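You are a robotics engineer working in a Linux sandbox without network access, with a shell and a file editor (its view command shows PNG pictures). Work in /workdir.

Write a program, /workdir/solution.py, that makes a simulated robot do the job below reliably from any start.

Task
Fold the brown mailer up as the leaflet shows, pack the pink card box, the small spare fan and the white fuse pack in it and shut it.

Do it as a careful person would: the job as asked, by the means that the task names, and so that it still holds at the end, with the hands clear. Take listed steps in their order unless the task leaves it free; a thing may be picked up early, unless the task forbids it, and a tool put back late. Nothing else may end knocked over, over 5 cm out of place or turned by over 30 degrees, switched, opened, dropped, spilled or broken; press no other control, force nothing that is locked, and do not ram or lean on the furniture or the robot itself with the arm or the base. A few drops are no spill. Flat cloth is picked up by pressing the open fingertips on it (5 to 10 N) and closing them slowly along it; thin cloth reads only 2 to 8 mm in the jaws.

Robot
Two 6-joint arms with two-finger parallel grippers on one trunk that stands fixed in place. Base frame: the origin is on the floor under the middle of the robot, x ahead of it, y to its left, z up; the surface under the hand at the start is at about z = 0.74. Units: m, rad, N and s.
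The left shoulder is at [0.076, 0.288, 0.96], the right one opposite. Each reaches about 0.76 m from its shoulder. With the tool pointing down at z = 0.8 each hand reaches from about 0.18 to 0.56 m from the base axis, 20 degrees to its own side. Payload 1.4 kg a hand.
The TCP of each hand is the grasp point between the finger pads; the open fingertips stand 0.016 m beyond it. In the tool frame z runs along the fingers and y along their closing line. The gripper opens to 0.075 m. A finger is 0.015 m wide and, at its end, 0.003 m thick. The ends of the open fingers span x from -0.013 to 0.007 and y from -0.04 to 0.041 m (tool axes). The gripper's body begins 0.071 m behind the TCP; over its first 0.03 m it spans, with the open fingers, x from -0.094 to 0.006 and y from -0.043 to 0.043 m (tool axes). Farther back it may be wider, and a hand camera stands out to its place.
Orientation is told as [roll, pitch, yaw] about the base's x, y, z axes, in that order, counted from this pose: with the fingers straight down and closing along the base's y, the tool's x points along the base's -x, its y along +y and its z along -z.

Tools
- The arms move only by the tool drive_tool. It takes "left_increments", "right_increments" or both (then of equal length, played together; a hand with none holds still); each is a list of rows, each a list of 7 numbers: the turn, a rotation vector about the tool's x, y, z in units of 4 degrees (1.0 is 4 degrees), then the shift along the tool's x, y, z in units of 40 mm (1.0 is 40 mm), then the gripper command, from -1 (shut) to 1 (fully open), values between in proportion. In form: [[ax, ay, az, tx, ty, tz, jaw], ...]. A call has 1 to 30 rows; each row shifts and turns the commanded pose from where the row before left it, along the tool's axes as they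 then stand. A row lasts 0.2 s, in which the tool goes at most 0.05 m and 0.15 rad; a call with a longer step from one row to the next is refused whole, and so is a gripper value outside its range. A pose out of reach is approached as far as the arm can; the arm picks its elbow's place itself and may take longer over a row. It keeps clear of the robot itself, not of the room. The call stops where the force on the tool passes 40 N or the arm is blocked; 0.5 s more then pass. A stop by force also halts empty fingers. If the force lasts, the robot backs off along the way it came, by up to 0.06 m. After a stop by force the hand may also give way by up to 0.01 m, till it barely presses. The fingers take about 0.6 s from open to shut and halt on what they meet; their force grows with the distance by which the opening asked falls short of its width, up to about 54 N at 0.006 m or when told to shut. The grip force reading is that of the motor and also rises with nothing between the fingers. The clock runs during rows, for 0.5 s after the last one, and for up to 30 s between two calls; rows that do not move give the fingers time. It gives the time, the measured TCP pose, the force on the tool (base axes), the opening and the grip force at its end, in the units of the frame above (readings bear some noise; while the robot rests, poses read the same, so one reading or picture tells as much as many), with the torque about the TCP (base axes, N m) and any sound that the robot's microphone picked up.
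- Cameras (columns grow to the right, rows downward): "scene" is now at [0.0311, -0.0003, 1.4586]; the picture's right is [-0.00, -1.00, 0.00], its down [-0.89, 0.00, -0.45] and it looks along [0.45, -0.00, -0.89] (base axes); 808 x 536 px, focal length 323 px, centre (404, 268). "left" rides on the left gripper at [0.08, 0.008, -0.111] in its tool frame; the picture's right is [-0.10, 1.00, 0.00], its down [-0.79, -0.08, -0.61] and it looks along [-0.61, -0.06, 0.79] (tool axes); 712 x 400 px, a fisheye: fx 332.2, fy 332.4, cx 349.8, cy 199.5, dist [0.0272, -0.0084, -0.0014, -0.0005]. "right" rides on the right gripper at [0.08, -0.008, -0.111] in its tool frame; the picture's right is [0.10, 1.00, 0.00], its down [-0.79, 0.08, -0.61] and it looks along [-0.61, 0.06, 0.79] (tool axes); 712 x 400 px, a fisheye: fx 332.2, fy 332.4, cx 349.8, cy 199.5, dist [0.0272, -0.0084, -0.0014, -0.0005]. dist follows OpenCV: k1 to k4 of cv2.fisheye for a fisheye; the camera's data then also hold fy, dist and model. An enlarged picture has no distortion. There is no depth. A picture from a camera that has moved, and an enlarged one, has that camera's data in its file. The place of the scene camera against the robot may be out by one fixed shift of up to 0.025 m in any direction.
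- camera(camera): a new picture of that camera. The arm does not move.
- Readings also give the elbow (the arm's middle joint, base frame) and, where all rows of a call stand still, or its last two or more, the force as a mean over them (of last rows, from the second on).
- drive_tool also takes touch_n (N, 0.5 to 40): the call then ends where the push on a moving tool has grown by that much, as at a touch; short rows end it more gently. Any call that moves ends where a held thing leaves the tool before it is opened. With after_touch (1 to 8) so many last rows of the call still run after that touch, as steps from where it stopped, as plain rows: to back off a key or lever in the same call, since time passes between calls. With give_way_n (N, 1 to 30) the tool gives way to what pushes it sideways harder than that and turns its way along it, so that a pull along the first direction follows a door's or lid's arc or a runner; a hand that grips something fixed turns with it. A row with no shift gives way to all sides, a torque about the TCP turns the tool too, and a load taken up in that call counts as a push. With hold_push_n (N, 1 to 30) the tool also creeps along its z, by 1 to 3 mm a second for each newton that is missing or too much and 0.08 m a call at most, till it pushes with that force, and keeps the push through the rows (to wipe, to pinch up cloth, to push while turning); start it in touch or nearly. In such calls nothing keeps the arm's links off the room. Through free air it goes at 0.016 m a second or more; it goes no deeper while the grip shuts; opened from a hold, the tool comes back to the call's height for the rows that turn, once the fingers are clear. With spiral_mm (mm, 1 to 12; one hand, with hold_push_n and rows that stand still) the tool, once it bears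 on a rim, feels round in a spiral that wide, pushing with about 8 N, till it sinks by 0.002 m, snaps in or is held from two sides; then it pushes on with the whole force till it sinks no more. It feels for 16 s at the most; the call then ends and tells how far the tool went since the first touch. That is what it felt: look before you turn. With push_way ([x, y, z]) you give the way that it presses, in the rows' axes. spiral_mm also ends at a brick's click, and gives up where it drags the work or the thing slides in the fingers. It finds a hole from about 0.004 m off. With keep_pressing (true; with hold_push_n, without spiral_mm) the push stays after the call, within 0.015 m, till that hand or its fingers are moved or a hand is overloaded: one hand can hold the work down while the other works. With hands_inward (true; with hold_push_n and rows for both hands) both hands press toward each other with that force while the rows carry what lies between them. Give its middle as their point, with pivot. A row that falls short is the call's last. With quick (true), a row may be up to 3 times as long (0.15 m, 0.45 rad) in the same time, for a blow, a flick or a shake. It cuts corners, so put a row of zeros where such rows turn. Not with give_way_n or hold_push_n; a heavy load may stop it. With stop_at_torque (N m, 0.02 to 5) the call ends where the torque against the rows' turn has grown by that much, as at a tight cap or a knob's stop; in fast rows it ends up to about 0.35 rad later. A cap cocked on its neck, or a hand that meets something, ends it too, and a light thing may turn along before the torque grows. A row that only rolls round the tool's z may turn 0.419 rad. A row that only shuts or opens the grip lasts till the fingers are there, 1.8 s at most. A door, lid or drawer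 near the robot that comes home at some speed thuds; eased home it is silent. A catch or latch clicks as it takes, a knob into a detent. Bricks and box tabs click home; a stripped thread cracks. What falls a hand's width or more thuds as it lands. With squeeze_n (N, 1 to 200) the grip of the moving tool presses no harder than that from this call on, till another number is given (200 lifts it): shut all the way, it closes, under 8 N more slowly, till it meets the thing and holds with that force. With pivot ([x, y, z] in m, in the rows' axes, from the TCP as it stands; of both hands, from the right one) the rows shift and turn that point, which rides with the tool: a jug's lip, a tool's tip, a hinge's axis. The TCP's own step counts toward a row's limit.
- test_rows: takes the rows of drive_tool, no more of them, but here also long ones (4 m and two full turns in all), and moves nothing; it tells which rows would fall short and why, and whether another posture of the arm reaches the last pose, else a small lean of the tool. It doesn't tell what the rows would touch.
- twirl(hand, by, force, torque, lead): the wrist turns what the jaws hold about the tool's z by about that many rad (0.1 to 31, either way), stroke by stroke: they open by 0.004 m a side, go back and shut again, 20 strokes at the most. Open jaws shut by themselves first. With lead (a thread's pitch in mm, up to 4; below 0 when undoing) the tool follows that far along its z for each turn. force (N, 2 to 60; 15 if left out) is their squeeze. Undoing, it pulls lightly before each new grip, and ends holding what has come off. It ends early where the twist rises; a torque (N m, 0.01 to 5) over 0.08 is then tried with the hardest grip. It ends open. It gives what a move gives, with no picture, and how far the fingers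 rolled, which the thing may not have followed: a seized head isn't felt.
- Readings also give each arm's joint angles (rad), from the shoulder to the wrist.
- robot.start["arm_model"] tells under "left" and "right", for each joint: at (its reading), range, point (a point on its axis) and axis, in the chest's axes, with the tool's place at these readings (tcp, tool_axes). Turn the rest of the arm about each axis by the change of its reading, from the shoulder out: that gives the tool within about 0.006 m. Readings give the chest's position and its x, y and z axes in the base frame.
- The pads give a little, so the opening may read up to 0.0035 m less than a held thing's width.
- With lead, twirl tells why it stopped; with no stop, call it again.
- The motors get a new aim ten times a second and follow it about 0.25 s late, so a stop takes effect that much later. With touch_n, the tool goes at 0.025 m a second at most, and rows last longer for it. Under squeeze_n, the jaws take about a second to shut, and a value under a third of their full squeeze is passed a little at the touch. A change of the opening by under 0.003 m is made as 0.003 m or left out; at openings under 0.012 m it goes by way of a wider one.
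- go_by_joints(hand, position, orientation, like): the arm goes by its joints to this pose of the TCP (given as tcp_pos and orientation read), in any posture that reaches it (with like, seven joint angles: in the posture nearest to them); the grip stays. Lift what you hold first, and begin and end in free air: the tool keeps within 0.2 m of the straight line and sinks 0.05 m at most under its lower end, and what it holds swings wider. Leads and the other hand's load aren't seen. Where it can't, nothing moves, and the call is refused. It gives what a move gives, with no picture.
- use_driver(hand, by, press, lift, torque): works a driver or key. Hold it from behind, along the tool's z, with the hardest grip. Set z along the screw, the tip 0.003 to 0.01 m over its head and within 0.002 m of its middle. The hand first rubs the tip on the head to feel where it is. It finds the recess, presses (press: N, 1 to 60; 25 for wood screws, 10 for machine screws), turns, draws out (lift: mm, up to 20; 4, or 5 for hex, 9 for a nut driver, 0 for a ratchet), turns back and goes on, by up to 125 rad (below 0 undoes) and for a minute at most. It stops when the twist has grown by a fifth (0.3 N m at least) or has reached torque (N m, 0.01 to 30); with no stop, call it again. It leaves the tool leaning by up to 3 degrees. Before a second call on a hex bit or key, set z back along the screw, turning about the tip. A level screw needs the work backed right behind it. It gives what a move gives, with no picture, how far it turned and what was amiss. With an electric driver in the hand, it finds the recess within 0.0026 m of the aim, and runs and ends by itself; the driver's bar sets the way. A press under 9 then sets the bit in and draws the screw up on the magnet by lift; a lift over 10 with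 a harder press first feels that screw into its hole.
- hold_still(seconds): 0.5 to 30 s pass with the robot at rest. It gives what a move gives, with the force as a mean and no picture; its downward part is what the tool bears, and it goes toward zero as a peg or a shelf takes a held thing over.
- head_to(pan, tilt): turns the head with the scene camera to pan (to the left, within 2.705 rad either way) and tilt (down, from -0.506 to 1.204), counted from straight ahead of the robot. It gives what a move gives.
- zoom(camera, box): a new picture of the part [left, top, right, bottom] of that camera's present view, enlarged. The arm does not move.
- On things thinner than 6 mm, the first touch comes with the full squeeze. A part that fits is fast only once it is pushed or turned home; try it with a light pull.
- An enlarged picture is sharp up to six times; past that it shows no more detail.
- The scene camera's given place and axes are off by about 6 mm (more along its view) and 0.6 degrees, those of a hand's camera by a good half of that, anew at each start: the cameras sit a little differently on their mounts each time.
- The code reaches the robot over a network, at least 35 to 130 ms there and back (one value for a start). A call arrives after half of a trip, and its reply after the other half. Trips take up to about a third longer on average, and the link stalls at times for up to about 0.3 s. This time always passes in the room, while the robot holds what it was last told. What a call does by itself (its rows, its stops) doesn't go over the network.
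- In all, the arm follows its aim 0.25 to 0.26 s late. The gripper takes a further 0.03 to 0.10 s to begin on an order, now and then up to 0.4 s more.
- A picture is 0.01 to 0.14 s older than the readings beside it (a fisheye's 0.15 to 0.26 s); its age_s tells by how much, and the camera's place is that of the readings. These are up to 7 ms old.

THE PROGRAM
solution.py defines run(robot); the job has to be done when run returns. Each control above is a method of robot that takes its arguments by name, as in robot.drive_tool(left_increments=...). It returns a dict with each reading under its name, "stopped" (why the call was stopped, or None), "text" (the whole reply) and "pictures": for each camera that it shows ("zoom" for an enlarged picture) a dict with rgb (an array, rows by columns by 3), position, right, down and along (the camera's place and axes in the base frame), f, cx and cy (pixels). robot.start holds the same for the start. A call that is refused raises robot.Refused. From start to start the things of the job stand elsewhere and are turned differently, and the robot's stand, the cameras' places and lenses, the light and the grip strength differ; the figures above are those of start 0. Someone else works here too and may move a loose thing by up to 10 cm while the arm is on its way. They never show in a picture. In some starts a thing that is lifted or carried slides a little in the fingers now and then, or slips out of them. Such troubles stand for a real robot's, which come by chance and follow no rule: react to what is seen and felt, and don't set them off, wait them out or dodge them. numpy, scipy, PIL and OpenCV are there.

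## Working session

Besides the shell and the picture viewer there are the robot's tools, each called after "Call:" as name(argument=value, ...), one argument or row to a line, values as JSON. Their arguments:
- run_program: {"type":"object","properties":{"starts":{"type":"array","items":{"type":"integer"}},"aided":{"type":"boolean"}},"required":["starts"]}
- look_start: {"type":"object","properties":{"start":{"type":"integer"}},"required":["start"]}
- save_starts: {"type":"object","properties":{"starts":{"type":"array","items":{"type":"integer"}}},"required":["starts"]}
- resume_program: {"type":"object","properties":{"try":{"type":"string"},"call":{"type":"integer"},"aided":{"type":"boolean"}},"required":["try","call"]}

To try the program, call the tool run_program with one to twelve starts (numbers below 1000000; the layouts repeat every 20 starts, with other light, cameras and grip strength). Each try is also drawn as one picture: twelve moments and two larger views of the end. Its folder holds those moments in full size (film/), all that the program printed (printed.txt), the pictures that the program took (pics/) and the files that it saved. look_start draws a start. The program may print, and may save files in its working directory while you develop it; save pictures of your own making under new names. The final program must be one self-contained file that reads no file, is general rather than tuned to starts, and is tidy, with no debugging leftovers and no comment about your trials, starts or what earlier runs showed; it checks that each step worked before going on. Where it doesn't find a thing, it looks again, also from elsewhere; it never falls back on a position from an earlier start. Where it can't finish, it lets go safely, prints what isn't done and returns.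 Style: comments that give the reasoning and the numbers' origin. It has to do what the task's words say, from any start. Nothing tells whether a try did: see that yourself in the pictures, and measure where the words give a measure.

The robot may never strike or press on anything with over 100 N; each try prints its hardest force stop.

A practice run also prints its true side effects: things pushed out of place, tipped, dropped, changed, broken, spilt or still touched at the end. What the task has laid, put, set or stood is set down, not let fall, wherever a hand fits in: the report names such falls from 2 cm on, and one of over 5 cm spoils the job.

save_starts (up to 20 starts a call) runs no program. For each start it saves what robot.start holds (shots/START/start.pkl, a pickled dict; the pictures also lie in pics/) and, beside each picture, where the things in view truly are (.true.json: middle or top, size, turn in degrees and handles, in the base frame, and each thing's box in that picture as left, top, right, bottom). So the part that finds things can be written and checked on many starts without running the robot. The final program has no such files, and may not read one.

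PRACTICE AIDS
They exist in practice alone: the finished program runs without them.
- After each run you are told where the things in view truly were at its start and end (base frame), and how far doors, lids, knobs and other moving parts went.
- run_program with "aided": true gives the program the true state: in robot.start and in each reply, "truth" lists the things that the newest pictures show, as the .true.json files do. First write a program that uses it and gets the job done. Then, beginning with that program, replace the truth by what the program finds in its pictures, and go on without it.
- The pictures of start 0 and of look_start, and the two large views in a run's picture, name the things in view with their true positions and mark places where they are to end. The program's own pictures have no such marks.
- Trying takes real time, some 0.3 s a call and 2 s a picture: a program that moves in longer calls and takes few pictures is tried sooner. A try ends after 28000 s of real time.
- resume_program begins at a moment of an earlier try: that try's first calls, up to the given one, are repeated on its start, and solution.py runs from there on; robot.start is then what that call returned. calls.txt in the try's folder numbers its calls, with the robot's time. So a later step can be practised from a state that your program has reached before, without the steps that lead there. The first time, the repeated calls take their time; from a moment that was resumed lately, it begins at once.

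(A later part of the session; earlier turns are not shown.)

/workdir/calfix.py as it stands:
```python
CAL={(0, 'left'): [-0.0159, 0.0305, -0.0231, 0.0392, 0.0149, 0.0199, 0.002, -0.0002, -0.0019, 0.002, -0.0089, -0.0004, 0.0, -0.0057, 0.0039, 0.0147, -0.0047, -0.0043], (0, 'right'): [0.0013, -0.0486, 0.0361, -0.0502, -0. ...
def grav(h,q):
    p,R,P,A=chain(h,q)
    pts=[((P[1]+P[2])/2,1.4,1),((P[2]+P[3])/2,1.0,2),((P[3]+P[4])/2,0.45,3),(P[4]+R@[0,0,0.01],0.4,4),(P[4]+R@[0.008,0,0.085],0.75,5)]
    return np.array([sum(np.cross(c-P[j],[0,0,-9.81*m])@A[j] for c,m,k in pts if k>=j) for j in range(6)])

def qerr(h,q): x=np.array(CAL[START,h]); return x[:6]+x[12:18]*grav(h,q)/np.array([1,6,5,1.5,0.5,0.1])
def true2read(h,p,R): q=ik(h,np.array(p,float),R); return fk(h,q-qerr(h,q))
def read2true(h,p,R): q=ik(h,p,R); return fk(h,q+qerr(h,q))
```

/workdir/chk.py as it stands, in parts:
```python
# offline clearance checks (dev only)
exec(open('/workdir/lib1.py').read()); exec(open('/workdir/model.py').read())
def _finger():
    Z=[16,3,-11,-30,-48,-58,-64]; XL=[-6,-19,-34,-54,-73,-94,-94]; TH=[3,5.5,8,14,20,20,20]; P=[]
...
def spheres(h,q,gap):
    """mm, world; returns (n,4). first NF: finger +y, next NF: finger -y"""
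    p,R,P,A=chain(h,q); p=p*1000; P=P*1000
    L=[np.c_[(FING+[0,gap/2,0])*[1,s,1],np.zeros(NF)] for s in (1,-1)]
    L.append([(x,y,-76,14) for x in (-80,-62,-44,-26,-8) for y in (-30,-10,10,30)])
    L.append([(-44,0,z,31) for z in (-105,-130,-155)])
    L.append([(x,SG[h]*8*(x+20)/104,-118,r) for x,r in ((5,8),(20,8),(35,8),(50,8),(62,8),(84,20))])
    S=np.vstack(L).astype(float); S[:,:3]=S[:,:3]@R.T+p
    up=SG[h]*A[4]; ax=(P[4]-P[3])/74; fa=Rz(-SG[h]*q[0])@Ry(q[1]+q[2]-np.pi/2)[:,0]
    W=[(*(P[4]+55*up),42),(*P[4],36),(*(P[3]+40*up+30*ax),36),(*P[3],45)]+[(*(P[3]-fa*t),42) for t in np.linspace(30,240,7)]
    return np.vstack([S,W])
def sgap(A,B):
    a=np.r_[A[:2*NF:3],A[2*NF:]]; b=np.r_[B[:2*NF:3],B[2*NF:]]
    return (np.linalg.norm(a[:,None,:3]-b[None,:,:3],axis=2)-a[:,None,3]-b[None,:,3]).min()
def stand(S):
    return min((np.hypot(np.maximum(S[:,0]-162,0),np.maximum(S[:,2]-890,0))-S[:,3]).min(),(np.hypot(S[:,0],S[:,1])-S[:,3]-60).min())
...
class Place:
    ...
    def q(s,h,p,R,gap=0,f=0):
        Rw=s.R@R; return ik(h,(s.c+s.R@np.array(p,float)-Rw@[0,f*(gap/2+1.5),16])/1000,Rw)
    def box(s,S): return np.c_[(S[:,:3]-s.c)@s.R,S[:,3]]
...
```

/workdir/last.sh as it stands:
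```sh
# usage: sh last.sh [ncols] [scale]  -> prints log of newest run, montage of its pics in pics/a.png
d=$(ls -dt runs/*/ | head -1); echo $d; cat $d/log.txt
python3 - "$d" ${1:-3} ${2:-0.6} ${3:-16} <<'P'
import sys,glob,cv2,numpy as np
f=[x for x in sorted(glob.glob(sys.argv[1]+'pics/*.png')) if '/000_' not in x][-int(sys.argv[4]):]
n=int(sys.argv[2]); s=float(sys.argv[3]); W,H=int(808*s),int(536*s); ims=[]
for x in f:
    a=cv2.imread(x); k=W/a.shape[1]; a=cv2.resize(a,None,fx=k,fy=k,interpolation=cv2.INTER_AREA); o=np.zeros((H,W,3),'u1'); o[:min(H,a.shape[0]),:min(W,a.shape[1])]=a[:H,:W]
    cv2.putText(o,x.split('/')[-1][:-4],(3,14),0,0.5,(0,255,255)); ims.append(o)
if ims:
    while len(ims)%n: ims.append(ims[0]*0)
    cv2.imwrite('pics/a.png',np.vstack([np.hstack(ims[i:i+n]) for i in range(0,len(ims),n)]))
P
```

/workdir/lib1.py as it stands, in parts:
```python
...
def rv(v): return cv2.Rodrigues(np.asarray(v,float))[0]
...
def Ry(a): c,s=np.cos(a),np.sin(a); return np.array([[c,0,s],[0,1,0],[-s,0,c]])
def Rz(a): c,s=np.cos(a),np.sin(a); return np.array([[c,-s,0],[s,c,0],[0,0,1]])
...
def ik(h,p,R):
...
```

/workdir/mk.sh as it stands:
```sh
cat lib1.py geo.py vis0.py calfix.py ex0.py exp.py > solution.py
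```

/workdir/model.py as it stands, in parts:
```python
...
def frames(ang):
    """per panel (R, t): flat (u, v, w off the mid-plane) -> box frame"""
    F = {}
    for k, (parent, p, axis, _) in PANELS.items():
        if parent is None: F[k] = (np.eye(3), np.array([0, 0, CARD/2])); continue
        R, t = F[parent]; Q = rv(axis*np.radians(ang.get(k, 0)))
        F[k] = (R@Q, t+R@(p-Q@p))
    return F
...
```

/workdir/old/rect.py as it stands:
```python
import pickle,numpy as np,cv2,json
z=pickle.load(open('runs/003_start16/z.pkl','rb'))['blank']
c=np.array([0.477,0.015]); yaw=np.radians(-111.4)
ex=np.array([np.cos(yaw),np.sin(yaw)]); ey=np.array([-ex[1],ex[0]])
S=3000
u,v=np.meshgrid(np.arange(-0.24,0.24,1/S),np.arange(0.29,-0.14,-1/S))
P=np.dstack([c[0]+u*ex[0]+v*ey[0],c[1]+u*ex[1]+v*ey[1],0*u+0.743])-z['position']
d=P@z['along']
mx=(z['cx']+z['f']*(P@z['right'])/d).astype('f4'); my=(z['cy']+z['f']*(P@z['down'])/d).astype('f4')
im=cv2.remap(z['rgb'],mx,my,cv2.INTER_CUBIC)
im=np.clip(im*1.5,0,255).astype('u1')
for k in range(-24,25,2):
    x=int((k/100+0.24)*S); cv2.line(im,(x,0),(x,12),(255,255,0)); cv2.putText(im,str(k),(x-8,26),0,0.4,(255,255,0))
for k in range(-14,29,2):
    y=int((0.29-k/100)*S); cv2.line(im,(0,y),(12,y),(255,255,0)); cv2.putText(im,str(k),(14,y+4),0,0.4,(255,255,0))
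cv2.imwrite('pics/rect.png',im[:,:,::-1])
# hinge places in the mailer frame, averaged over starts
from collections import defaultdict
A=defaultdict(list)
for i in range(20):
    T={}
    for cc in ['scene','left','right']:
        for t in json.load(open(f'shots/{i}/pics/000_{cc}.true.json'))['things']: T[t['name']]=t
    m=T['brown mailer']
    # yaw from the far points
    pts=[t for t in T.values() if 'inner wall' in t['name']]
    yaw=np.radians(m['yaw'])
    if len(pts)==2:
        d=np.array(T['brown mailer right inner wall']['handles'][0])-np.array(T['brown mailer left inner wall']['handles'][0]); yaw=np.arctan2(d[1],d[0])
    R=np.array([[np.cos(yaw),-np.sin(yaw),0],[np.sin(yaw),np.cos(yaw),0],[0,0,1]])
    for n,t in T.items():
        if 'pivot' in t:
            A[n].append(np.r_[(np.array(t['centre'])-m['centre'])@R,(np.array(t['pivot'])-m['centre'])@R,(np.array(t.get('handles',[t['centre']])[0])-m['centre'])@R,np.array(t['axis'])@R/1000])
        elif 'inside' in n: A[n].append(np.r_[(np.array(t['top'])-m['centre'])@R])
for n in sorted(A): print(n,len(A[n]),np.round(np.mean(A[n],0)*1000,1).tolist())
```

```bash
cd /workdir && cat > kin.py <<'E'
import numpy as np
import cv2
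from scipy.spatial.transform import Rotation
SIDE = {'left': 1, 'right': -1}
TABLE = 740.0
def turn(v): return cv2.Rodrigues(np.asarray(v, float))[0]
def rotvec(R): return Rotation.from_matrix(R).as_rotvec()
def rx(a): c, s = np.cos(a), np.sin(a); return np.array([[1, 0, 0], [0, c, -s], [0, s, c]])
def ry(a): c, s = np.cos(a), np.sin(a); return np.array([[c, 0, s], [0, 1, 0], [-s, 0, c]])
def rz(a): c, s = np.cos(a), np.sin(a); return np.array([[c, -s, 0], [s, c, 0], [0, 0, 1]])
rad = np.radians
def sind(a): return np.sin(rad(a))
def cosd(a): return np.cos(rad(a))
def vec(*a): return np.array(a, float)
def axes(z, x=None, y=None):
    z = np.array(z, float); z /= np.linalg.norm(z)
    x = np.cross(y, z) if x is None else np.array(x, float)
    x -= z*(x@z); x /= np.linalg.norm(x)
    return np.c_[x, np.cross(z, x), z]
DOWN = np.diag([-1.0, 1.0, -1.0])
FLANGE = np.array([[0, 0, 1.], [0, 1, 0], [-1, 0, 0]])
LIMITS = np.array([[-2.5831, 3.0194], [-1.5359, 2.0595], [0.0349, 3.0543], [-1.5359, 1.5359], [0.0349, 3.1067], [-2.0595, 2.0595]])
WRIST = vec(44, 0, 166.3)
def chain(hand, q):
    s = SIDE[hand]; B = rz(-s*q[0]); p1 = vec(60, 300*s, 960); p2 = p1+B@[20, 0, 0]
    A2 = B@ry(q[1]); p3 = p2+A2@[0, 0, 264]; A3 = A2@ry(q[2]-np.pi/2); p4 = p3+A3@[245, 0, 60]
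    A4 = A3@ry(q[3]); w = p4+A4@[74, 0, 0]; A5 = A4@rz(s*(q[4]-np.pi/2)); R = A5@rx(-s*q[5])@FLANGE
    return w+R@WRIST, R, np.array([p1, p2, p3, p4, w, w]), np.array([[0, 0, -s], B[:, 1], B[:, 1], B[:, 1], s*A4[:, 2], -s*A5[:, 0]])
def forward(hand, q): return chain(hand, q)[:2]
def inverse(hand, p, R):
    s = SIDE[hand]; w = p-R@WRIST-[60, 300*s, 960]; az = np.arctan2(w[1], w[0]); M = rz(-az)@R@FLANGE.T
    phi = np.arctan2(-M[2, 0], M[0, 0]); b = np.arcsin(np.clip(M[1, 0], -1, 1))
    if phi < -np.pi/2: phi += 2*np.pi
    N = (ry(phi)@rz(b)).T@M; c = np.arctan2(N[2, 1], N[1, 1])
    r = np.hypot(w[0], w[1])-20-74*np.cos(phi); z = w[2]+74*np.sin(phi)
    l1, l2 = 264, np.hypot(245, 60); d = (r*r+z*z-l1*l1-l2*l2)/(2*l1*l2); e = np.arccos(np.clip(d, -1, 1))
    q2 = np.arctan2(r, z)-np.arctan2(l2*np.sin(e), l1+l2*np.cos(e)); q3 = e+np.arctan2(60, 245)
    if d > 1: q3 = -d
    return np.array([-s*az, q2, q3, phi-q2-q3+np.pi/2, np.pi/2+s*b, -s*c])
def margin(q): return min((q-LIMITS[:, 0]).min(), (LIMITS[:, 1]-q).min())
def gravity(hand, q):
    p, R, P, A = chain(hand, q)
    lumps = [((P[1]+P[2])/2, 1.4, 1), ((P[2]+P[3])/2, 1.0, 2), ((P[3]+P[4])/2, 0.45, 3), (P[4]+R@[0, 0, 10], 0.4, 4), (P[4]+R@[8, 0, 85], 0.75, 5)]
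    return np.array([sum(-9.81e-3*m*((c[1]-P[j, 1])*A[j, 0]-(c[0]-P[j, 0])*A[j, 1]) for c, m, k in lumps if k >= j) for j in range(6)])
E
cat > motion.py <<'E'
FRICTION_LAG = vec(5, 15, 10, 10, 9, 8)*1e-3
STIFFNESS = vec(80, 80, 80, 10, 10, 10)
SAG_SCALE = vec(1, 6, 5, 1.5, 0.5, 0.1)
class Trouble(Exception): pass
class Frame:
    def __init__(self, origin, R): self.origin, self.R = np.array(origin, float), R
    def point(self, p): return self.origin+self.R@np.array(p, float)
    def local(self, p): return (p-self.origin)@self.R
WORLD = Frame((0, 0, 0), np.eye(3))
def on_table(x, y, yaw): return Frame((x, y, TABLE), rz(rad(yaw)))
def tip_offset(finger, gap): return vec(0, finger*(max(gap, 0)/2+1.5), 16)
class Arm:
    def __init__(self, hand, reading):
        self.hand = hand; self.errors = np.zeros(18); self.gap = 75.; self.push = np.zeros(3)
        self.read(reading); self.sent = self.measured; self.lag = np.zeros(6); self.rebase()
    def read(self, reading):
        h = self.hand
        self.measured = (1000*np.array(reading[h+'_tcp_pos']), Rotation.from_euler('xyz', reading[h+'_orientation']).as_matrix()@DOWN)
        self.opening = 1000*reading[h+'_opening']; self.force = -np.array(reading[h+'_force'])
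    def joint_error(self, q): return self.errors[:6]+self.errors[12:]*gravity(self.hand, q)/SAG_SCALE
    def actual(self):
        q = inverse(self.hand, *self.measured); return forward(self.hand, q+self.joint_error(q))
    def rebase(self):
        self.goal = self.actual(); self.q = inverse(self.hand, *self.goal)
        self.lag = inverse(self.hand, *self.sent)-inverse(self.hand, *self.measured)
    def tip(self, finger=0):
        p, R = self.actual(); return p+R@tip_offset(finger, self.opening)
    def plan(self, ways, frame=WORLD, step=20):
        """ways: dicts p (tip), R, gap, F, f (finger), step, n, joints"""
        out = []; (p, R0), gap0, F0 = self.goal, self.gap, self.push; f = 0
        for w in ways:
            fr = w.get('frame', frame); f = w.get('f', f); p0 = p+R0@tip_offset(f, gap0)
            p1 = fr.point(w['p']) if 'p' in w else p0+fr.R@w.get('by', np.zeros(3)); R1 = fr.R@w['R'] if 'R' in w else R0
            gap1 = w.get('gap', gap0); F1 = fr.R@np.array(w['F'], float) if 'F' in w else F0; a = rotvec(R0.T@R1)
            if w.get('joints'):
                qa, qb = inverse(self.hand, p, R0), inverse(self.hand, p1-R1@tip_offset(f, gap1), R1)
                n = max(1, int(np.ceil(np.abs(qb-qa).max()/0.08)))
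                while True:
                    L = [forward(self.hand, qa+(qb-qa)*k/n) for k in range(n+1)]
                    if all(np.linalg.norm(s[0]-t[0]) < 30 and np.linalg.norm(rotvec(s[1].T@t[1])) < 0.1 for s, t in zip(L, L[1:])): break
                    n += 1+n//5
                out += [(*s, gap1, F1, f) for s in L[1:]]
            else:
                n = w.get('n') or int(max(1, np.ceil(np.linalg.norm(p1-p0)/w.get('step', step)-1e-6), np.ceil(np.linalg.norm(a)/0.09), np.ceil(np.linalg.norm(F1-F0)/2.5)))
                for k in np.arange(1, n+1)/n:
                    R = R0@turn(a*k); gap = gap0+(gap1-gap0)*k if f else gap1
                    out.append((p0+(p1-p0)*k-R@tip_offset(f, gap), R, gap, F0+(F1-F0)*k, f))
            p, R0, gap0, F0 = out[-1][:4]
        return out
    def rows(self, path):
        rows = []
        for p, R, gap, F, f in path:
            q = inverse(self.hand, p, R); _, _, P, A = chain(self.hand, q)
            give = np.cross(A, p+R@tip_offset(f, gap)-P)@F/1000/STIFFNESS
            self.lag = np.clip(self.lag+2*(q+give-self.q), -FRICTION_LAG, FRICTION_LAG); self.q = q+give
            (p0, R0), (p1, R1) = self.sent, forward(self.hand, q-self.joint_error(q)+self.lag+give)
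            rows.append([*map(float, np.degrees(rotvec(R0.T@R1))/4), *map(float, R0.T@(p1-p0)/40), float(np.clip(gap/37.5-1, -1, 1))])
            self.sent, self.goal, self.gap, self.push = (p1, R1), (p, R), gap, F
        return rows
class Body:
    def __init__(self, robot):
        self.robot = robot; self.reply = robot.start; self.arms = {h: Arm(h, robot.start) for h in SIDE}; self.sounds = []
    def note(self, reply):
        self.reply = reply
        for a in self.arms.values(): a.read(reply)
        odd = [l for l in reply['text'].split('\n') if l.strip() and not l.startswith(('time:', 'left_', 'right_', 'chest ', 'head pan', 'left joints allow', 'right joints allow'))]
        if odd: say('   NOTE', *odd)
    def move(self, frame, ways, step=20, **options):
        paths = {h: self.arms[h].plan(w, frame, step) for h, w in ways.items()}
        n = max(map(len, paths.values()))
        for h, path in paths.items():
            path += [path[-1]]*(n-len(path))
            m = [margin(inverse(h, *e[:2])) for e in path]
            if min(m) < 0.03: raise Trouble(f'out of reach for the {h} arm {np.argmin(m)}/{n} {inverse(h,*path[np.argmin(m)][:2])}')
        DEBUG(self, paths)
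        for i in range(0, n, 30):
            self.note(self.robot.drive_tool(**{h+'_increments': self.arms[h].rows(p[i:i+30]) for h, p in paths.items()}, **options))
            if self.reply['stopped']: raise Trouble('stopped: '+str(self.reply['stopped']))
    def wait(self, seconds): self.note(self.robot.hold_still(seconds=seconds))
E
python3 - <<'E'
s=open('/workdir/model.py').read().replace('Q = rv(','Q = turn(')
open('/workdir/model.py','w').write(s)
s=open('/workdir/chk.py').read()
s=s.replace("exec(open('/workdir/lib1.py').read()); exec(open('/workdir/model.py').read())\n","")
s=s.replace("; p=p*1000; P=P*1000","").replace("SG[","SIDE[").replace("Rz(","rz(").replace("Ry(","ry(").replace("ik(h,(s.c+s.R@np.array(p,float)-Rw@[0,f*(gap/2+1.5),16])/1000,Rw)","inverse(h,s.c+s.R@np.array(p,float)-Rw@[0,f*(gap/2+1.5),16],Rw)")
open('/workdir/chk0.py','w').write(s)
open('/workdir/chk.py','w').write("for _f in ('kin','motion','model','chk0'): exec(open(f'/workdir/{_f}.py').read())\nnp.set_printoptions(precision=2,suppress=True,linewidth=200)\n")
cal=open('/workdir/calfix.py').read().split('\n')[0]
open('/workdir/dev.py','w').write(cal+'''
import pickle
np.set_printoptions(precision=2,suppress=True,linewidth=200)
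def say(*a):
    with open('log.txt','a') as f: print(*a,file=f)
def DEBUG(b,paths):
    n=max(map(len,paths.values())); g=[]
    for k in sorted(set(list(range(0,n,3))+[n-1])):
        S={h:spheres(h,inverse(h,*e[:2]),max(e[2],0)) for h in SIDE for e in [paths[h][k] if h in paths else (*b.arms[h].goal,b.arms[h].gap)]}
        g.append((sgap(S['left'],S['right']),min(stand(a) for a in S.values()),min((a[2*NF:,2]-a[2*NF:,3]).min() for a in S.values())-TABLE))
    g=np.min(g,0)
    if g.min()<8: say('   TIGHT hands,stand,table',np.round(g))
TN={'front wall':'front','back wall':'back','lid':'lid','tuck flap':'tuck'}
for _n,_w in (('R','right'),('L','left')): TN.update({_w+' front ear':'fear'+_n,_w+' back ear':'bear'+_n,_w+' outer wall':'outer'+_n,_w+' wall top':'top'+_n,_w+' inner wall':'inner'+_n,_w+' lid wing':'wing'+_n})
class Dev(Body):
    def __init__(s,robot,start):
        super().__init__(robot); s.ang={}; s.T={}; s.shown={}; s.box=None
        for h,a in s.arms.items(): a.errors=np.array(CAL[start,h]); a.rebase()
        s.truth(robot.start)
    def note(s,r): super().note(r); s.truth(r)
    def truth(s,r):
        for t in r.get('truth',[]):
            n=t['name'].replace('brown mailer ',''); s.T[n]=t
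            if n in TN: s.ang[TN[n]]=t['now']
            elif 'now' in t: s.ang[n]=t['now']
        m=s.T['brown mailer']; s.box=on_table(1000*m['centre'][0],1000*m['centre'][1],m['yaw']); s.M=(round(1000*m['centre'][0]),round(1000*m['centre'][1]),round(1000*m['centre'][2])-741,m['yaw'],m['tilt'])
    def rep(s,tag,*hs,f=0,frame=None):
        fr=frame or s.box; o=tag+' '
        for h in hs: a=s.arms[h]; o+=f"{h[0]}{np.round(fr.local(a.tip(f))).astype(int).tolist()} g{a.opening:.0f} F{np.round(a.force@fr.R).astype(int).tolist()} ".replace(', ',',')
        st=dict(M=s.M,**{k:round(v) for k,v in s.ang.items()})
        say(o+' '.join(f'{k}={v}'.replace(' ','') for k,v in st.items() if s.shown.get(k,0)!=v)); s.shown=st
    def look(s,half=240,up=40):
        pic=s.robot.start['pictures']['scene']
        d=(s.box.origin+[20,0,up])/1000-pic['position']; z=d@pic['along']
        u=pic['cx']+pic['f']*(d@pic['right'])/z; v=pic['cy']+pic['f']*(d@pic['down'])/z
        w=pic['f']*half/1000/z; hh=w*536/808
        r=s.robot.zoom(camera='scene',box=[int(u-w),int(v-hh),int(u+w),int(v+hh)]); s.truth(r); return r
    def snap(s,h): s.truth(s.robot.camera(camera=h))
    def park(s,*hs):
        s.move(WORLD,{h:[dict(p=(250,420*SIDE[h],934),R=DOWN,joints=True,F=(0,0,0))] for h in hs or SIDE})
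''')
E
echo 'cat kin.py motion.py model.py chk0.py dev.py steps.py exp.py > solution.py' > mk.sh
cat > steps.py <<'E'
def worker(s): return 'right' if s > 0 else 'left'
def holder(s): return 'left' if s > 0 else 'right'
def fold_front(b, box, top=146):
    H, W = 'left', 'right'
    b.move(box, {H: [dict(p=(-55, 55, 60), R=axes((0.95, 0, -1), y=(0, 1, 0)), gap=75, joints=True), dict(p=(-55, 55, 10)), dict(p=(-55, 55, 2), step=3), dict(F=(0, 0, -20))]})
    R = axes((-0.45, sind(17), -cosd(17)), x=(1, 0, 0)); f = np.sign(-R[1, 1])
    def at(a, k=1):
        v, z = (-46-62.5*cosd(a), -16+62.5*sind(a)) if a < 73 else (-51.5-46*cosd(a), 46*sind(a))
        return dict(p=(50, v, z), F=k*vec(0, 3*max(sind(a), a < 90), 3*cosd(a)), step=4, f=f)
    b.move(box, {W: [dict(p=(50, -125, 50), R=R, gap=75, f=f, joints=True), dict(p=(50, -125, -14), step=8), dict(p=(50, -110, -14), F=(0, 4, 0), step=3)]+[at(a) for a in range(5, top+1, 5)]})
    b.rep('top'); b.wait(10); b.rep('held')
    b.move(box, {W: [at(a, 0) for a in range(top-6, 60, -8)]+[dict(p=(50, -100, 100))]})
    b.move(box, {H: [dict(F=(0, 0, 0)), dict(by=(-30, 0, 100))]}); b.rep('front')
def grip_R(s, lean=40): return axes((s*sind(lean), 0, -cosd(lean)), x=(-s, 0, 0))
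def take_front(b, box, s):
    h = holder(s); R = grip_R(s); p = vec(-45*s, -51.5, 32)
    b.move(box, {h: [dict(p=p-R[:, 2]*75, R=R, gap=45, joints=True), dict(p=p, step=10), dict(gap=-5, n=5)]})
    return p, R
E
cat > exp.py <<'E'
def run(robot):
    b=Dev(robot,7); b.park(); b.look(); box=b.box
    R=axes((0,0.35,-1),y=(-1,0,0))
    b.move(box,{h:[dict(p=(-s*170,62,60),R=R,gap=0,joints=True),dict(p=(-s*170,62,10)),dict(p=(-s*170,62,0),step=3),dict(p=(-s*170,-38,0),step=6),dict(p=(-s*170,-30,60))] for h,s in SIDE.items()})
    b.rep('pushed'); fold_front(b,b.box); b.park('right'); b.look()
    p,R=take_front(b,b.box,1); b.rep('pinched','left')
    W=on_table(420,30,-120)
    b.move(W,{'left':[dict(p=p+[0,0,4],R=R,step=8)]}); b.rep('dragged','left')
    for a in (10,20,30,40):
        Q=rx(rad(a)); o=vec(0,-51.5,0)
        b.move(W,{'left':[dict(p=o+Q@(p-o)+[0,0,6],R=Q@R,step=5)]}); b.rep(f'tilt {a}','left')
    b.look(); b.wait(20); b.rep('waited')
    b.move(W,{'left':[dict(p=p,R=R,step=5)]}); b.rep('down','left')
    b.move(W,{'left':[dict(gap=45,n=5)]}); b.rep('open','left')
E
sh mk.sh
```

```text
(no output)
```

Call:
run_program(
  starts=[7],
  aided=true,
)

```text
start 7: the program ran to its end; ended at 102 s after 24 calls; force stops 0; side effects: none; picture: runs/025_start7/film.png
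truly, at the start (base frame, m): brown mailer middle [0.471, -0.017, 0.741], turned -84.0 degrees; pink card box middle [0.396, -0.326, 0.748], turned 34.0 degrees; brown mailer inside top [0.475, -0.017, 0.743], turned -84.0 degrees; small spare fan middle [0.555, 0.193, 0.748], turned 56.0 degrees; white fuse pack middle [0.508, -0.331, 0.748], turned 91.0 degrees; brown mailer right front ear middle [0.401, -0.132, 0.741], turned to -0.0 degrees (shut 90.0, open 0.0); brown mailer right inner wall middle [0.49, -0.205, 0.741], turned to -0.0 degrees (shut 90.0, open 0.0); brown mailer right wall top middle [0.487, -0.171, 0.741], turned to -0.0 degrees (shut 90.0, open 0.0); brown mailer right outer wall middle [0.483, -0.136, 0.741], turned to -0.0 degrees (shut 90.0, open 0.0); brown mailer front wall middle [0.389, -0.026, 0.741], turned to 0.0 degrees (shut 90.0, open 0.0); brown mailer right back ear middle [0.563, -0.116, 0.741], turned to 0.0 degrees (shut 90.0, open 0.0); brown mailer left inner wall middle [0.451, 0.171, 0.741], turned to -0.0 degrees (shut 90.0, open 0.0); brown mailer left front ear middle [0.379, 0.082, 0.741], turned to -0.0 degrees (shut 90.0, open 0.0); brown mailer back wall middle [0.554, -0.008, 0.741], turned to -0.0 degrees (shut 90.0, open 0.0); brown mailer left wall top middle [0.455, 0.137, 0.741], turned to -0.0 degrees (shut 90.0, open 0.0); brown mailer right lid wing middle [0.645, -0.1, 0.741], turned to 0.0 degrees (shut 90.0, open 0.0)
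truly, at the end (base frame, m): brown mailer middle [0.417, 0.028, 0.742], turned -120.0 degrees; pink card box middle [0.396, -0.326, 0.748], turned 34.0 degrees; brown mailer inside top [0.42, 0.026, 0.743], turned -120.0 degrees; small spare fan middle [0.591, 0.187, 0.748], turned 70.0 degrees; white fuse pack middle [0.508, -0.331, 0.748], turned 91.0 degrees; brown mailer left front ear middle [0.422, 0.15, 0.771], turned to -1.2 degrees (shut 90.0, open 0.0); brown mailer front wall middle [0.368, 0.057, 0.772], turned to 80.8 degrees (shut 90.0, open 0.0); brown mailer left outer wall middle [0.478, 0.132, 0.742], turned to 0.4 degrees (shut 90.0, open 0.0); brown mailer left wall top middle [0.495, 0.162, 0.742], turned to -0.1 degrees (shut 90.0, open 0.0); brown mailer left inner wall middle [0.512, 0.191, 0.742], turned to 0.1 degrees (shut 90.0, open 0.0); brown mailer left back ear middle [0.542, 0.08, 0.742], turned to 0.4 degrees (shut 90.0, open 0.0); brown mailer back wall middle [0.488, -0.014, 0.741], turned to 0.1 degrees (shut 90.0, open 0.0); brown mailer right front ear middle [0.313, -0.036, 0.771], turned to -1.2 degrees (shut 90.0, open 0.0); brown mailer right outer wall middle [0.356, -0.075, 0.742], turned to 0.2 degrees (shut 90.0, open 0.0); brown mailer right back ear middle [0.433, -0.106, 0.742], turned to 0.4 degrees (shut 90.0, open 0.0); brown mailer left lid wing middle [0.609, 0.031, 0.742], turned to 0.2 degrees (shut 90.0, open 0.0)
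truly, parts that move: brown mailer right front ear turns from 90 (shut) to 0 (open) degrees: -0 at the start, -3.7 to -0 on the way, -1.2 at the end; brown mailer right inner wall turns from 90 (shut) to 0 (open) degrees: -0 at the start, -0 to 0.1 on the way, 0.1 at the end; brown mailer right wall top turns from 90 (shut) to 0 (open) degrees: -0 at the start, -0.1 to -0 on the way, -0.1 at the end; brown mailer right outer wall turns from 90 (shut) to 0 (open) degrees: -0 at the start, -0 to 0.4 on the way, 0.2 at the end; brown mailer front wall turns from 90 (shut) to 0 (open) degrees: 0 at the start, 0 to 136.5 on the way, 80.8 at the end; brown mailer right back ear turns from 90 (shut) to 0 (open) degrees: 0 at the start, 0 to 0.4 on the way, 0.4 at the end; brown mailer left inner wall turns from 90 (shut) to 0 (open) degrees: -0 at the start, -0 to 0.1 on the way, 0.1 at the end; brown mailer left front ear turns from 90 (shut) to 0 (open) degrees: -0 at the start, -3.7 to -0 on the way, -1.2 at the end
```

```bash
cd /workdir && sh last.sh 3 0.6
```

```text
runs/025_start7/
pushed M=(390,-28,1,-84.0,0)
top M=(390,-28,0,-84.0,0) fearR=-2 front=136 fearL=-2
held fearR=-4 fearL=-4
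front M=(390,-28,1,-84.0,0) fearR=-1 front=81 fearL=-1
pinched l[-45,-53,32] g2 F[3,1,-2] M=(392,-28,1,-84.0,0) front=90
dragged l[-50,-53,35] g2 F[-2,1,0] M=(417,26,3,-120.0,2) front=88 back=1
tilt 10 l[-50,-56,35] g2 F[2,-5,2] M=(416,27,3,-120.0,1) front=80 back=0
tilt 20 l[-49,-61,34] g2 F[1,-4,2] M=(414,28,4,-121.0,1) front=70
tilt 30 l[-50,-66,31] g2 F[1,-3,2] M=(412,28,2,-121.0,1) front=60
tilt 40 l[-49,-71,26] g2 F[0,-1,-3] M=(412,29,2,-121.0,1) front=50
waited M=(411,30,2,-120.0,0) front=51
down l[-47,-53,32] g2 F[-2,5,0] M=(417,28,1,-120.0,0) front=90
open l[-47,-52,32] g45 F[0,3,-1] front=81
```

```bash
cd /workdir && cat > exp.py <<'E'
def run(robot):
    b=Dev(robot,7); b.park(); b.look(); box=b.box
    R=axes((0,0.35,-1),y=(-1,0,0))
    b.move(box,{h:[dict(p=(-s*170,62,60),R=R,gap=0,joints=True),dict(p=(-s*170,62,10)),dict(p=(-s*170,62,0),step=3),dict(p=(-s*170,-38,0),step=6),dict(p=(-s*170,-30,60))] for h,s in SIDE.items()})
    b.rep('pushed'); fold_front(b,b.box); b.park('right'); b.look()
    p,R=take_front(b,b.box,1); b.rep('pinched','left')
    W=on_table(390,-28,-90); o=vec(0,-51.5,0)
    for a,z in ((0,20),(0,50),(0,100),(0,150),(20,150),(40,150),(40,100),(40,50),(40,20),(50,20),(60,20)):
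        Q=rx(rad(a))
        try: b.move(W,{'left':[dict(p=o+Q@(p-o)+[0,0,z],R=Q@R,step=10)]})
        except Trouble as e: say(e); continue
        b.wait(2); b.look(300); b.rep(f'tilt {a} z {z}','left',frame=W)
    b.move(W,{'left':[dict(p=p,R=R,step=5)]}); b.rep('down','left')
    b.move(W,{'left':[dict(gap=45,n=5)]}); b.look(); b.rep('open','left')
E
sh mk.sh
```

```text
(no output)
```

Call:
run_program(
  starts=[7],
  aided=true,
)

```text
start 7: the program ran to its end; ended at 116 s after 48 calls; force stops 0; side effects: none; picture: runs/026_start7/film.png
truly, at the start (base frame, m): brown mailer middle [0.471, -0.017, 0.741], turned -84.0 degrees; pink card box middle [0.396, -0.326, 0.748], turned 34.0 degrees; brown mailer inside top [0.475, -0.017, 0.743], turned -84.0 degrees; small spare fan middle [0.555, 0.193, 0.748], turned 56.0 degrees; white fuse pack middle [0.508, -0.331, 0.748], turned 91.0 degrees; brown mailer right front ear middle [0.401, -0.132, 0.741], turned to -0.0 degrees (shut 90.0, open 0.0); brown mailer right inner wall middle [0.49, -0.205, 0.741], turned to -0.0 degrees (shut 90.0, open 0.0); brown mailer right wall top middle [0.487, -0.171, 0.741], turned to -0.0 degrees (shut 90.0, open 0.0); brown mailer right outer wall middle [0.483, -0.136, 0.741], turned to -0.0 degrees (shut 90.0, open 0.0); brown mailer front wall middle [0.389, -0.026, 0.741], turned to 0.0 degrees (shut 90.0, open 0.0); brown mailer right back ear middle [0.563, -0.116, 0.741], turned to 0.0 degrees (shut 90.0, open 0.0); brown mailer left inner wall middle [0.451, 0.171, 0.741], turned to -0.0 degrees (shut 90.0, open 0.0); brown mailer left front ear middle [0.379, 0.082, 0.741], turned to -0.0 degrees (shut 90.0, open 0.0);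 brown mailer back wall middle [0.554, -0.008, 0.741], turned to -0.0 degrees (shut 90.0, open 0.0); brown mailer left wall top middle [0.455, 0.137, 0.741], turned to -0.0 degrees (shut 90.0, open 0.0); brown mailer right lid wing middle [0.645, -0.1, 0.741], turned to 0.0 degrees (shut 90.0, open 0.0)
truly, at the end (base frame, m): brown mailer middle [0.388, -0.028, 0.742], turned -91.0 degrees; pink card box middle [0.396, -0.326, 0.748], turned 34.0 degrees; brown mailer inside top [0.392, -0.028, 0.743], turned -91.0 degrees; small spare fan middle [0.555, 0.193, 0.748], turned 56.0 degrees; white fuse pack middle [0.508, -0.331, 0.748], turned 91.0 degrees; brown mailer left front ear middle [0.333, 0.08, 0.771], turned to -1.1 degrees (shut 90.0, open 0.0); brown mailer front wall middle [0.332, -0.028, 0.772], turned to 81.4 degrees (shut 90.0, open 0.0); brown mailer left outer wall middle [0.39, 0.092, 0.742], turned to 0.1 degrees (shut 90.0, open 0.0); brown mailer left wall top middle [0.39, 0.127, 0.742], turned to -0.1 degrees (shut 90.0, open 0.0); brown mailer left inner wall middle [0.39, 0.161, 0.742], turned to 0.1 degrees (shut 90.0, open 0.0); brown mailer left back ear middle [0.471, 0.078, 0.742], turned to 0.1 degrees (shut 90.0, open 0.0); brown mailer back wall middle [0.471, -0.029, 0.742], turned to -0.0 degrees (shut 90.0, open 0.0); brown mailer right front ear middle [0.331, -0.135, 0.771], turned to -1.1 degrees (shut 90.0, open 0.0); brown mailer right outer wall middle [0.387, -0.148, 0.742], turned to 0.4 degrees (shut 90.0, open 0.0); brown mailer right back ear middle [0.469, -0.137, 0.742], turned to 0.4 degrees (shut 90.0, open 0.0); brown mailer right wall top middle [0.387, -0.183, 0.742], turned to -0.2 degrees (shut 90.0,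 open 0.0)
truly, parts that move: brown mailer right front ear turns from 90 (shut) to 0 (open) degrees: -0 at the start, -5.3 to -0 on the way, -1.1 at the end; brown mailer right inner wall turns from 90 (shut) to 0 (open) degrees: -0 at the start, -0 to 0.2 on the way, 0.2 at the end; brown mailer right wall top turns from 90 (shut) to 0 (open) degrees: -0 at the start, -0.2 to -0 on the way, -0.2 at the end; brown mailer right outer wall turns from 90 (shut) to 0 (open) degrees: -0 at the start, -0 to 0.4 on the way, 0.4 at the end; brown mailer front wall turns from 90 (shut) to 0 (open) degrees: 0 at the start, 0 to 137.4 on the way, 81.4 at the end; brown mailer right back ear turns from 90 (shut) to 0 (open) degrees: 0 at the start, 0 to 0.4 on the way, 0.4 at the end; brown mailer left inner wall turns from 90 (shut) to 0 (open) degrees: -0 at the start, -0 to 0.1 on the way, 0.1 at the end; brown mailer left front ear turns from 90 (shut) to 0 (open) degrees: -0 at the start, -5.3 to -0 on the way, -1.1 at the end
```

```bash
cd /workdir && sh last.sh 4 0.45 12
```

```text
runs/026_start7/
pushed M=(390,-28,1,-84.0,0)
top M=(390,-28,0,-84.0,0) fearR=-4 front=137 fearL=-4
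held fearR=-5 fearL=-5
front M=(390,-28,1,-84.0,0) fearR=-1 front=81 fearL=-1
pinched l[-43,-54,33] g2 F[2,0,-1] M=(393,-28,1,-84.0,0) front=89
tilt 0 z 20 l[-46,-52,52] g2 F[0,0,2] M=(388,-26,14,-90.0,4) front=86 back=1
tilt 0 z 50 l[-46,-51,80] g2 F[0,0,2] M=(389,-26,37,-90.0,9) front=81
tilt 0 z 100 l[-48,-52,129] g2 F[0,1,3] M=(386,-25,78,-90.0,18) front=72
tilt 0 z 150 l[-49,-52,179] g2 F[0,0,2] M=(382,-25,120,-90.0,27) front=63
tilt 20 z 150 l[-48,-65,176] g2 F[-2,-2,0] M=(383,-24,125,-91.0,19) front=52 back=0
tilt 40 z 150 l[-48,-75,170] g2 F[-1,-1,0] M=(386,-25,140,-91.0,1) front=50
tilt 40 z 100 l[-51,-77,116] g2 F[0,1,-1] M=(384,-22,86,-91.0,2) front=49
tilt 40 z 50 l[-51,-78,66] g2 F[-1,0,-1] M=(383,-21,38,-91.0,2)
tilt 40 z 20 l[-50,-79,37] g2 F[1,0,-1] M=(383,-21,9,-91.0,2)
   TIGHT hands,stand,table [367. -13.  52.]
tilt 50 z 20 l[-51,-81,33] g2 F[0,-2,-1] M=(385,-20,18,-91.0,8)
out of reach for the left arm 1/2 [ 1.08  0.85  2.77 -1.64  1.86 -1.09]
   TIGHT hands,stand,table [374.   1.  58.]
down l[-44,-51,33] g2 F[2,5,-2] M=(388,-28,1,-91.0,0) front=90
open l[-44,-51,34] g46 F[-1,0,-1] front=81
```

View /workdir/pics/a.png

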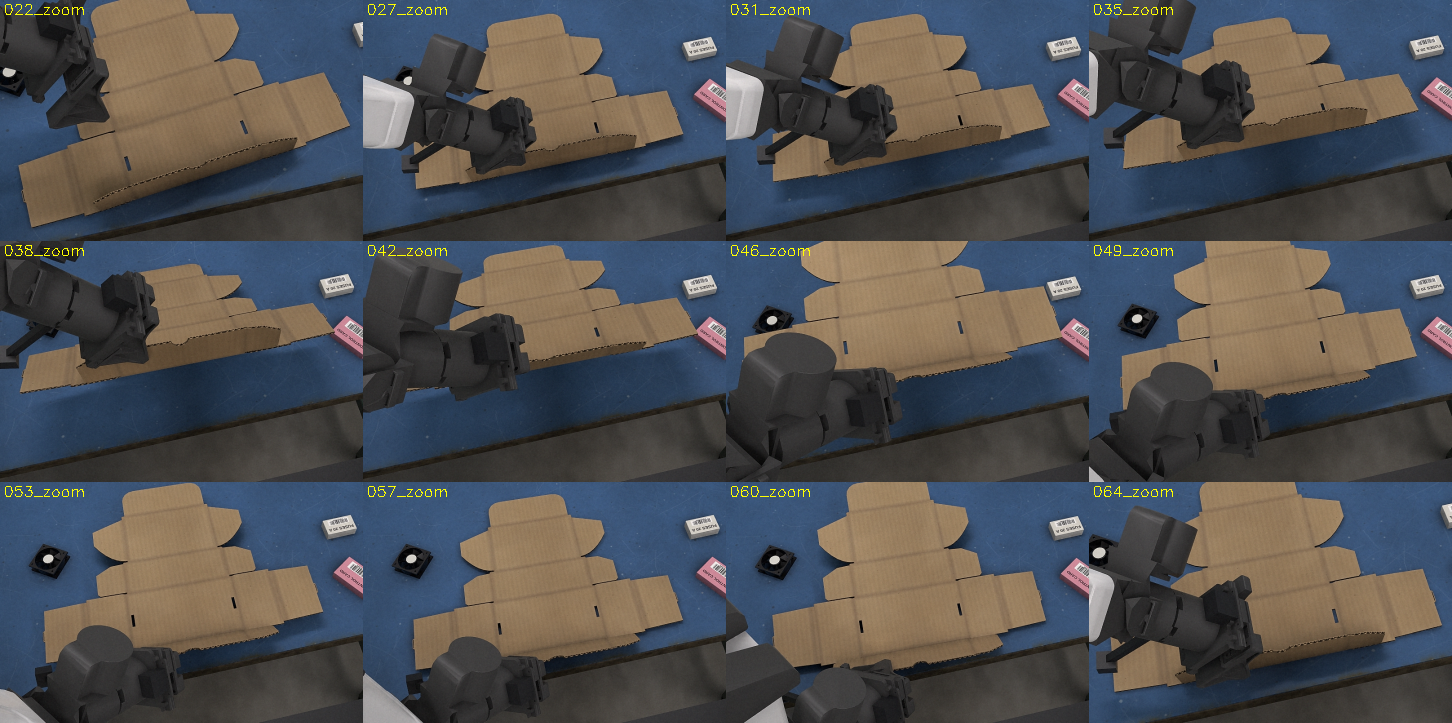

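```bash
cd /workdir
grep -h -E "rfe=|lfe=" runs/019_start7/log.txt runs/020_start7/log.txt | cut -c1-150 | tail -22
```

```text
  back r[56.1, -65.6, 42.4] F[-1, -2, 2] fw=74 lfe=-1
  wait fw=73 lfe=-1
to 150 r[53.0, -50.3, 19.0] F[-2, 10, -6] fw=86 lfe=-1
  back r[58.2, -61.1, 38.5] F[0, -4, 4] M[0.369, -0.029, 0.741],-84.0,0 fw=77 lfe=-1
  wait fw=77 lfe=-1
wait fw=76 lfe=-1
wait fw=76 lfe=-1
wait M[0.369, -0.029, 0.741],-83.0,0 fw=76 lfe=-1
   look fw=76 lfe=-1
to 135 r[49.0, -20.2, 35.2] F[-1, 7, -5] fw=136 lfe=-2 rfe=-2
  back r[52.1, -66.9, 42.5] F[0, -2, 1] fw=75 lfe=-1 rfe=-1
  wait fw=75 lfe=-1 rfe=-1
to 150 r[50.4, -14.4, 31.6] F[-2, 7, -11] fw=144 lfe=-19 rfe=-19
  back r[52.4, -56.7, 43.8] F[0, -3, 0] fw=87 lfe=-6 rfe=-6
  wait fw=87 lfe=-6 rfe=-6
to 165 r[51.6, -6.6, 22.4] F[-3, 4, -12] fw=158 lfe=-65 rfe=-65
  back r[51.1, -45.1, 45.1] F[0, -3, 0] fw=103 lfe=-32 rfe=-32
  wait fw=103 lfe=-32 rfe=-32
wait M[0.369, -0.029, 0.741],-84.0,0 fw=101 lfe=-32 rfe=-32
wait fw=100 lfe=-32 rfe=-32
wait fw=99 lfe=-32 rfe=-32
   look fw=99 lfe=-32 rfe=-32
```

```bash
cd /workdir && cat >> steps.py <<'E'
def tilted(p, R, a, z=0):
    Q = rx(rad(a)); o = vec(0, -51.5, 0); return dict(p=o+Q@(p-o)+[0, 0, z], R=Q@R)
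def lid_grip(back, lid, z):
    R, t = frames(dict(back=back, lid=lid))['lid']
    return dict(p=R@[62, 178, 0]+t+[0, 0, z], R=R@axes((-cosd(20), -sind(20), 0), x=(sind(20), -cosd(20), 0)))
def fold_back(b, W, p, R, top=142):
    Z = 85
    b.move(W, {'left': [dict(tilted(p, R, 41, Z), step=10)]}); b.rep('lifted', 'left', frame=W)
    g = lid_grip(0, 0, Z)
    b.move(W, {'right': [dict(p=g['p']-g['R'][:, 2]*90+[0,0,30], R=g['R'], gap=75, joints=True), dict(p=g['p']-g['R'][:, 2]*90), dict(g, step=10)]}); b.look()
    b.move(W, {'right': [dict(gap=-5, n=5)]}); b.rep('pinched', 'right', frame=W)
    for a, l, tl in ((0,12,30),(15,12,20),(30,10,15),(45,5,15),(60,0,15),(75,0,15),(90,0,15),(105,-10,15),(120,-22,15),(132,-32,15),(top,-40,15)):
        z = np.interp(a, (0, 60, 120), (Z, Z-20, 25))
        F = (on(dict(back=a), 'back', 0, 114.4)-[0, -51.5, 0]); F = -1.5*F/np.linalg.norm(F)*(a > 0)
        b.move(W, {'right': [dict(lid_grip(a, l, z), F=F, n=6)], 'left': [dict(tilted(p, R, tl, z), F=-F, n=6)]}); b.rep(f'a {a},{l}', 'right', frame=W)
    b.look(); b.wait(10); b.rep('held')
    b.move(W, {'right': [dict(lid_grip(a, l, 25), F=(0, 0, 0), n=5) for a, l in ((125, -30), (105, -22), (85, -15))], 'left': [dict(F=(0, 0, 0)), dict(p=p+[0, 0, 25], R=R, n=12)]}); b.rep('back')
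    b.move(W, {'right': [dict(lid_grip(85, -15, 2), n=6), dict(gap=50, n=4), dict(by=-lid_grip(85, -15, 2)['R'][:, 2]*90)], 'left': [dict(p=p, R=R, n=6)]}); b.look(); b.rep('released')
E
cat > exp.py <<'E'
def run(robot):
    b=Dev(robot,7); b.park(); b.look(); box=b.box
    R=axes((0,0.35,-1),y=(-1,0,0))
    b.move(box,{h:[dict(p=(-s*170,62,60),R=R,gap=0,joints=True),dict(p=(-s*170,62,10)),dict(p=(-s*170,62,0),step=3),dict(p=(-s*170,-38,0),step=6),dict(p=(-s*170,-30,60))] for h,s in SIDE.items()})
    b.rep('pushed'); fold_front(b,b.box); b.park('right'); b.look()
    p,R=take_front(b,b.box,1); b.rep('pinched','left')
    b.move(b.box,{'left':[dict(tilted(p,R,20,40))]})
    fold_back(b,on_table(420,10,-120),p,R)
E
sh mk.sh
```

```text
(no output)
```

Call:
run_program(
  starts=[7],
  aided=true,
)

```text
start 7: the program crashed; ended at 74 s after 17 calls; force stops 0; side effects: spares box front is still touched; picture: runs/027_start7/film.png
truly, at the start (base frame, m): brown mailer middle [0.471, -0.017, 0.741], turned -84.0 degrees; pink card box middle [0.396, -0.326, 0.748], turned 34.0 degrees; brown mailer inside top [0.475, -0.017, 0.743], turned -84.0 degrees; small spare fan middle [0.555, 0.193, 0.748], turned 56.0 degrees; white fuse pack middle [0.508, -0.331, 0.748], turned 91.0 degrees; brown mailer right front ear middle [0.401, -0.132, 0.741], turned to -0.0 degrees (shut 90.0, open 0.0); brown mailer right inner wall middle [0.49, -0.205, 0.741], turned to -0.0 degrees (shut 90.0, open 0.0); brown mailer right wall top middle [0.487, -0.171, 0.741], turned to -0.0 degrees (shut 90.0, open 0.0); brown mailer right outer wall middle [0.483, -0.136, 0.741], turned to -0.0 degrees (shut 90.0, open 0.0); brown mailer front wall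 middle [0.389, -0.026, 0.741], turned to 0.0 degrees (shut 90.0, open 0.0); brown mailer right back ear middle [0.563, -0.116, 0.741], turned to 0.0 degrees (shut 90.0, open 0.0); brown mailer left inner wall middle [0.451, 0.171, 0.741], turned to -0.0 degrees (shut 90.0, open 0.0); brown mailer left front ear middle [0.379, 0.082, 0.741], turned to -0.0 degrees (shut 90.0, open 0.0); brown mailer back wall middle [0.554, -0.008, 0.741], turned to -0.0 degrees (shut 90.0, open 0.0); brown mailer left wall top middle [0.455, 0.137, 0.741], turned to -0.0 degrees (shut 90.0, open 0.0); brown mailer right lid wing middle [0.645, -0.1, 0.741], turned to 0.0 degrees (shut 90.0, open 0.0)
truly, at the end (base frame, m): brown mailer middle [0.41, 0.009, 0.818], turned -120.0 degrees; pink card box middle [0.396, -0.326, 0.748], turned 34.0 degrees; brown mailer inside top [0.413, 0.007, 0.82], turned -120.0 degrees; small spare fan middle [0.555, 0.193, 0.748], turned 56.0 degrees; white fuse pack middle [0.508, -0.331, 0.748], turned 91.0 degrees; brown mailer left front ear middle [0.403, 0.138, 0.843], turned to -1.2 degrees (shut 90.0, open 0.0); brown mailer front wall middle [0.348, 0.045, 0.844], turned to 48.8 degrees (shut 90.0, open 0.0); brown mailer left outer wall middle [0.471, 0.113, 0.818], turned to 0.0 degrees (shut 90.0, open 0.0); brown mailer left wall top middle [0.488, 0.143, 0.819], turned to -0.1 degrees (shut 90.0, open 0.0); brown mailer left inner wall middle [0.506, 0.172, 0.819], turned to 0.1 degrees (shut 90.0, open 0.0); brown mailer right front ear middle [0.294, -0.047, 0.842], turned to -1.2 degrees (shut 90.0, open 0.0); brown mailer left back ear middle [0.535, 0.061, 0.816], turned to 0.1 degrees (shut 90.0, open 0.0); brown mailer back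 wall middle [0.481, -0.033, 0.816], turned to -0.0 degrees (shut 90.0, open 0.0); brown mailer right outer wall middle [0.349, -0.094, 0.818], turned to 0.1 degrees (shut 90.0, open 0.0); brown mailer right wall top middle [0.331, -0.124, 0.818], turned to -0.2 degrees (shut 90.0, open 0.0); brown mailer right back ear middle [0.425, -0.125, 0.816], turned to 0.1 degrees (shut 90.0, open 0.0)
truly, parts that move: brown mailer right front ear turns from 90 (shut) to 0 (open) degrees: -0 at the start, -3.2 to -0 on the way, -1.2 at the end; brown mailer right inner wall turns from 90 (shut) to 0 (open) degrees: -0 at the start, -0 to 0.2 on the way, 0.2 at the end; brown mailer right wall top turns from 90 (shut) to 0 (open) degrees: -0 at the start, -0.2 to -0 on the way, -0.2 at the end; brown mailer right outer wall turns from 90 (shut) to 0 (open) degrees: -0 at the start, -0 to 0.1 on the way, 0.1 at the end; brown mailer front wall turns from 90 (shut) to 0 (open) degrees: 0 at the start, 0 to 136.2 on the way, 48.8 at the end; brown mailer right back ear turns from 90 (shut) to 0 (open) degrees: 0 at the start, 0 to 0.1 on the way, 0.1 at the end; brown mailer left inner wall turns from 90 (shut) to 0 (open) degrees: -0 at the start, -0 to 0.1 on the way, 0.1 at the end; brown mailer left front ear turns from 90 (shut) to 0 (open) degrees: -0 at the start, -3.2 to -0 on the way, -1.2 at the end
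Traceback (most recent call last):
  File "solution.py", line 306, in run
    fold_back(b,on_table(420,10,-120),p,R)
    ~~~~~~~~~^^^^^^^^^^^^^^^^^^^^^^^^^^^^^
  File "solution.py", line 290, in fold_back
    b.move(W, {'right': [dict(p=g['p']-g['R'][:, 2]*90+[0,0,30], R=g['R'], gap=75, joints=True), dict(p=g['p']-g['R'][:, 2]*90), dict(g, step=10)]}); b.look()
    ~~~~~~^^^^^^^^^^^^^^^^^^^^^^^^^^^^^^^^^^^^^^^^^^^^^^^^^^^^^^^^^^^^^^^^^^^^^^^^^^^^^^^^^^^^^^^^^^^^^^^^^^^^^^^^^^^^^^^^^^^^^^^^^^^^^^^^^^^^^^^^^^
  File "solution.py", line 118, in move
    if min(m) < 0.03: raise Trouble(f'out of reach for the {h} arm {np.argmin(m)}/{n} {inverse(h,*path[np.argmin(m)][:2])}')
                      ^^^^^^^^^^^^^^^^^^^^^^^^^^^^^^^^^^^^^^^^^^^^^^^^^^^^^^^^^^^^^^^^^^^^^^^^^^^^^^^^^^^^^^^^^^^^^^^^^^^^^^
<run_path>.Trouble: out of reach for the right arm 62/72 [-0.22  1.81 -1.37  4.27  0.05 -1.57]
```

```bash
cd /workdir && sh last.sh 3 0.55 3
```

```text
runs/027_start7/
pushed M=(389,-28,1,-84.0,0)
top M=(390,-28,0,-83.0,0) fearR=-2 front=136 fearL=-2
held fearR=-3 fearL=-3
front M=(390,-28,1,-83.0,0) fearR=-1 front=81 fearL=-1
pinched l[-45,-53,32] g2 F[3,1,-1] front=90
lifted l[-45,-77,103] g2 F[-2,3,0] M=(410,9,77,-120.0,2) front=49
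```

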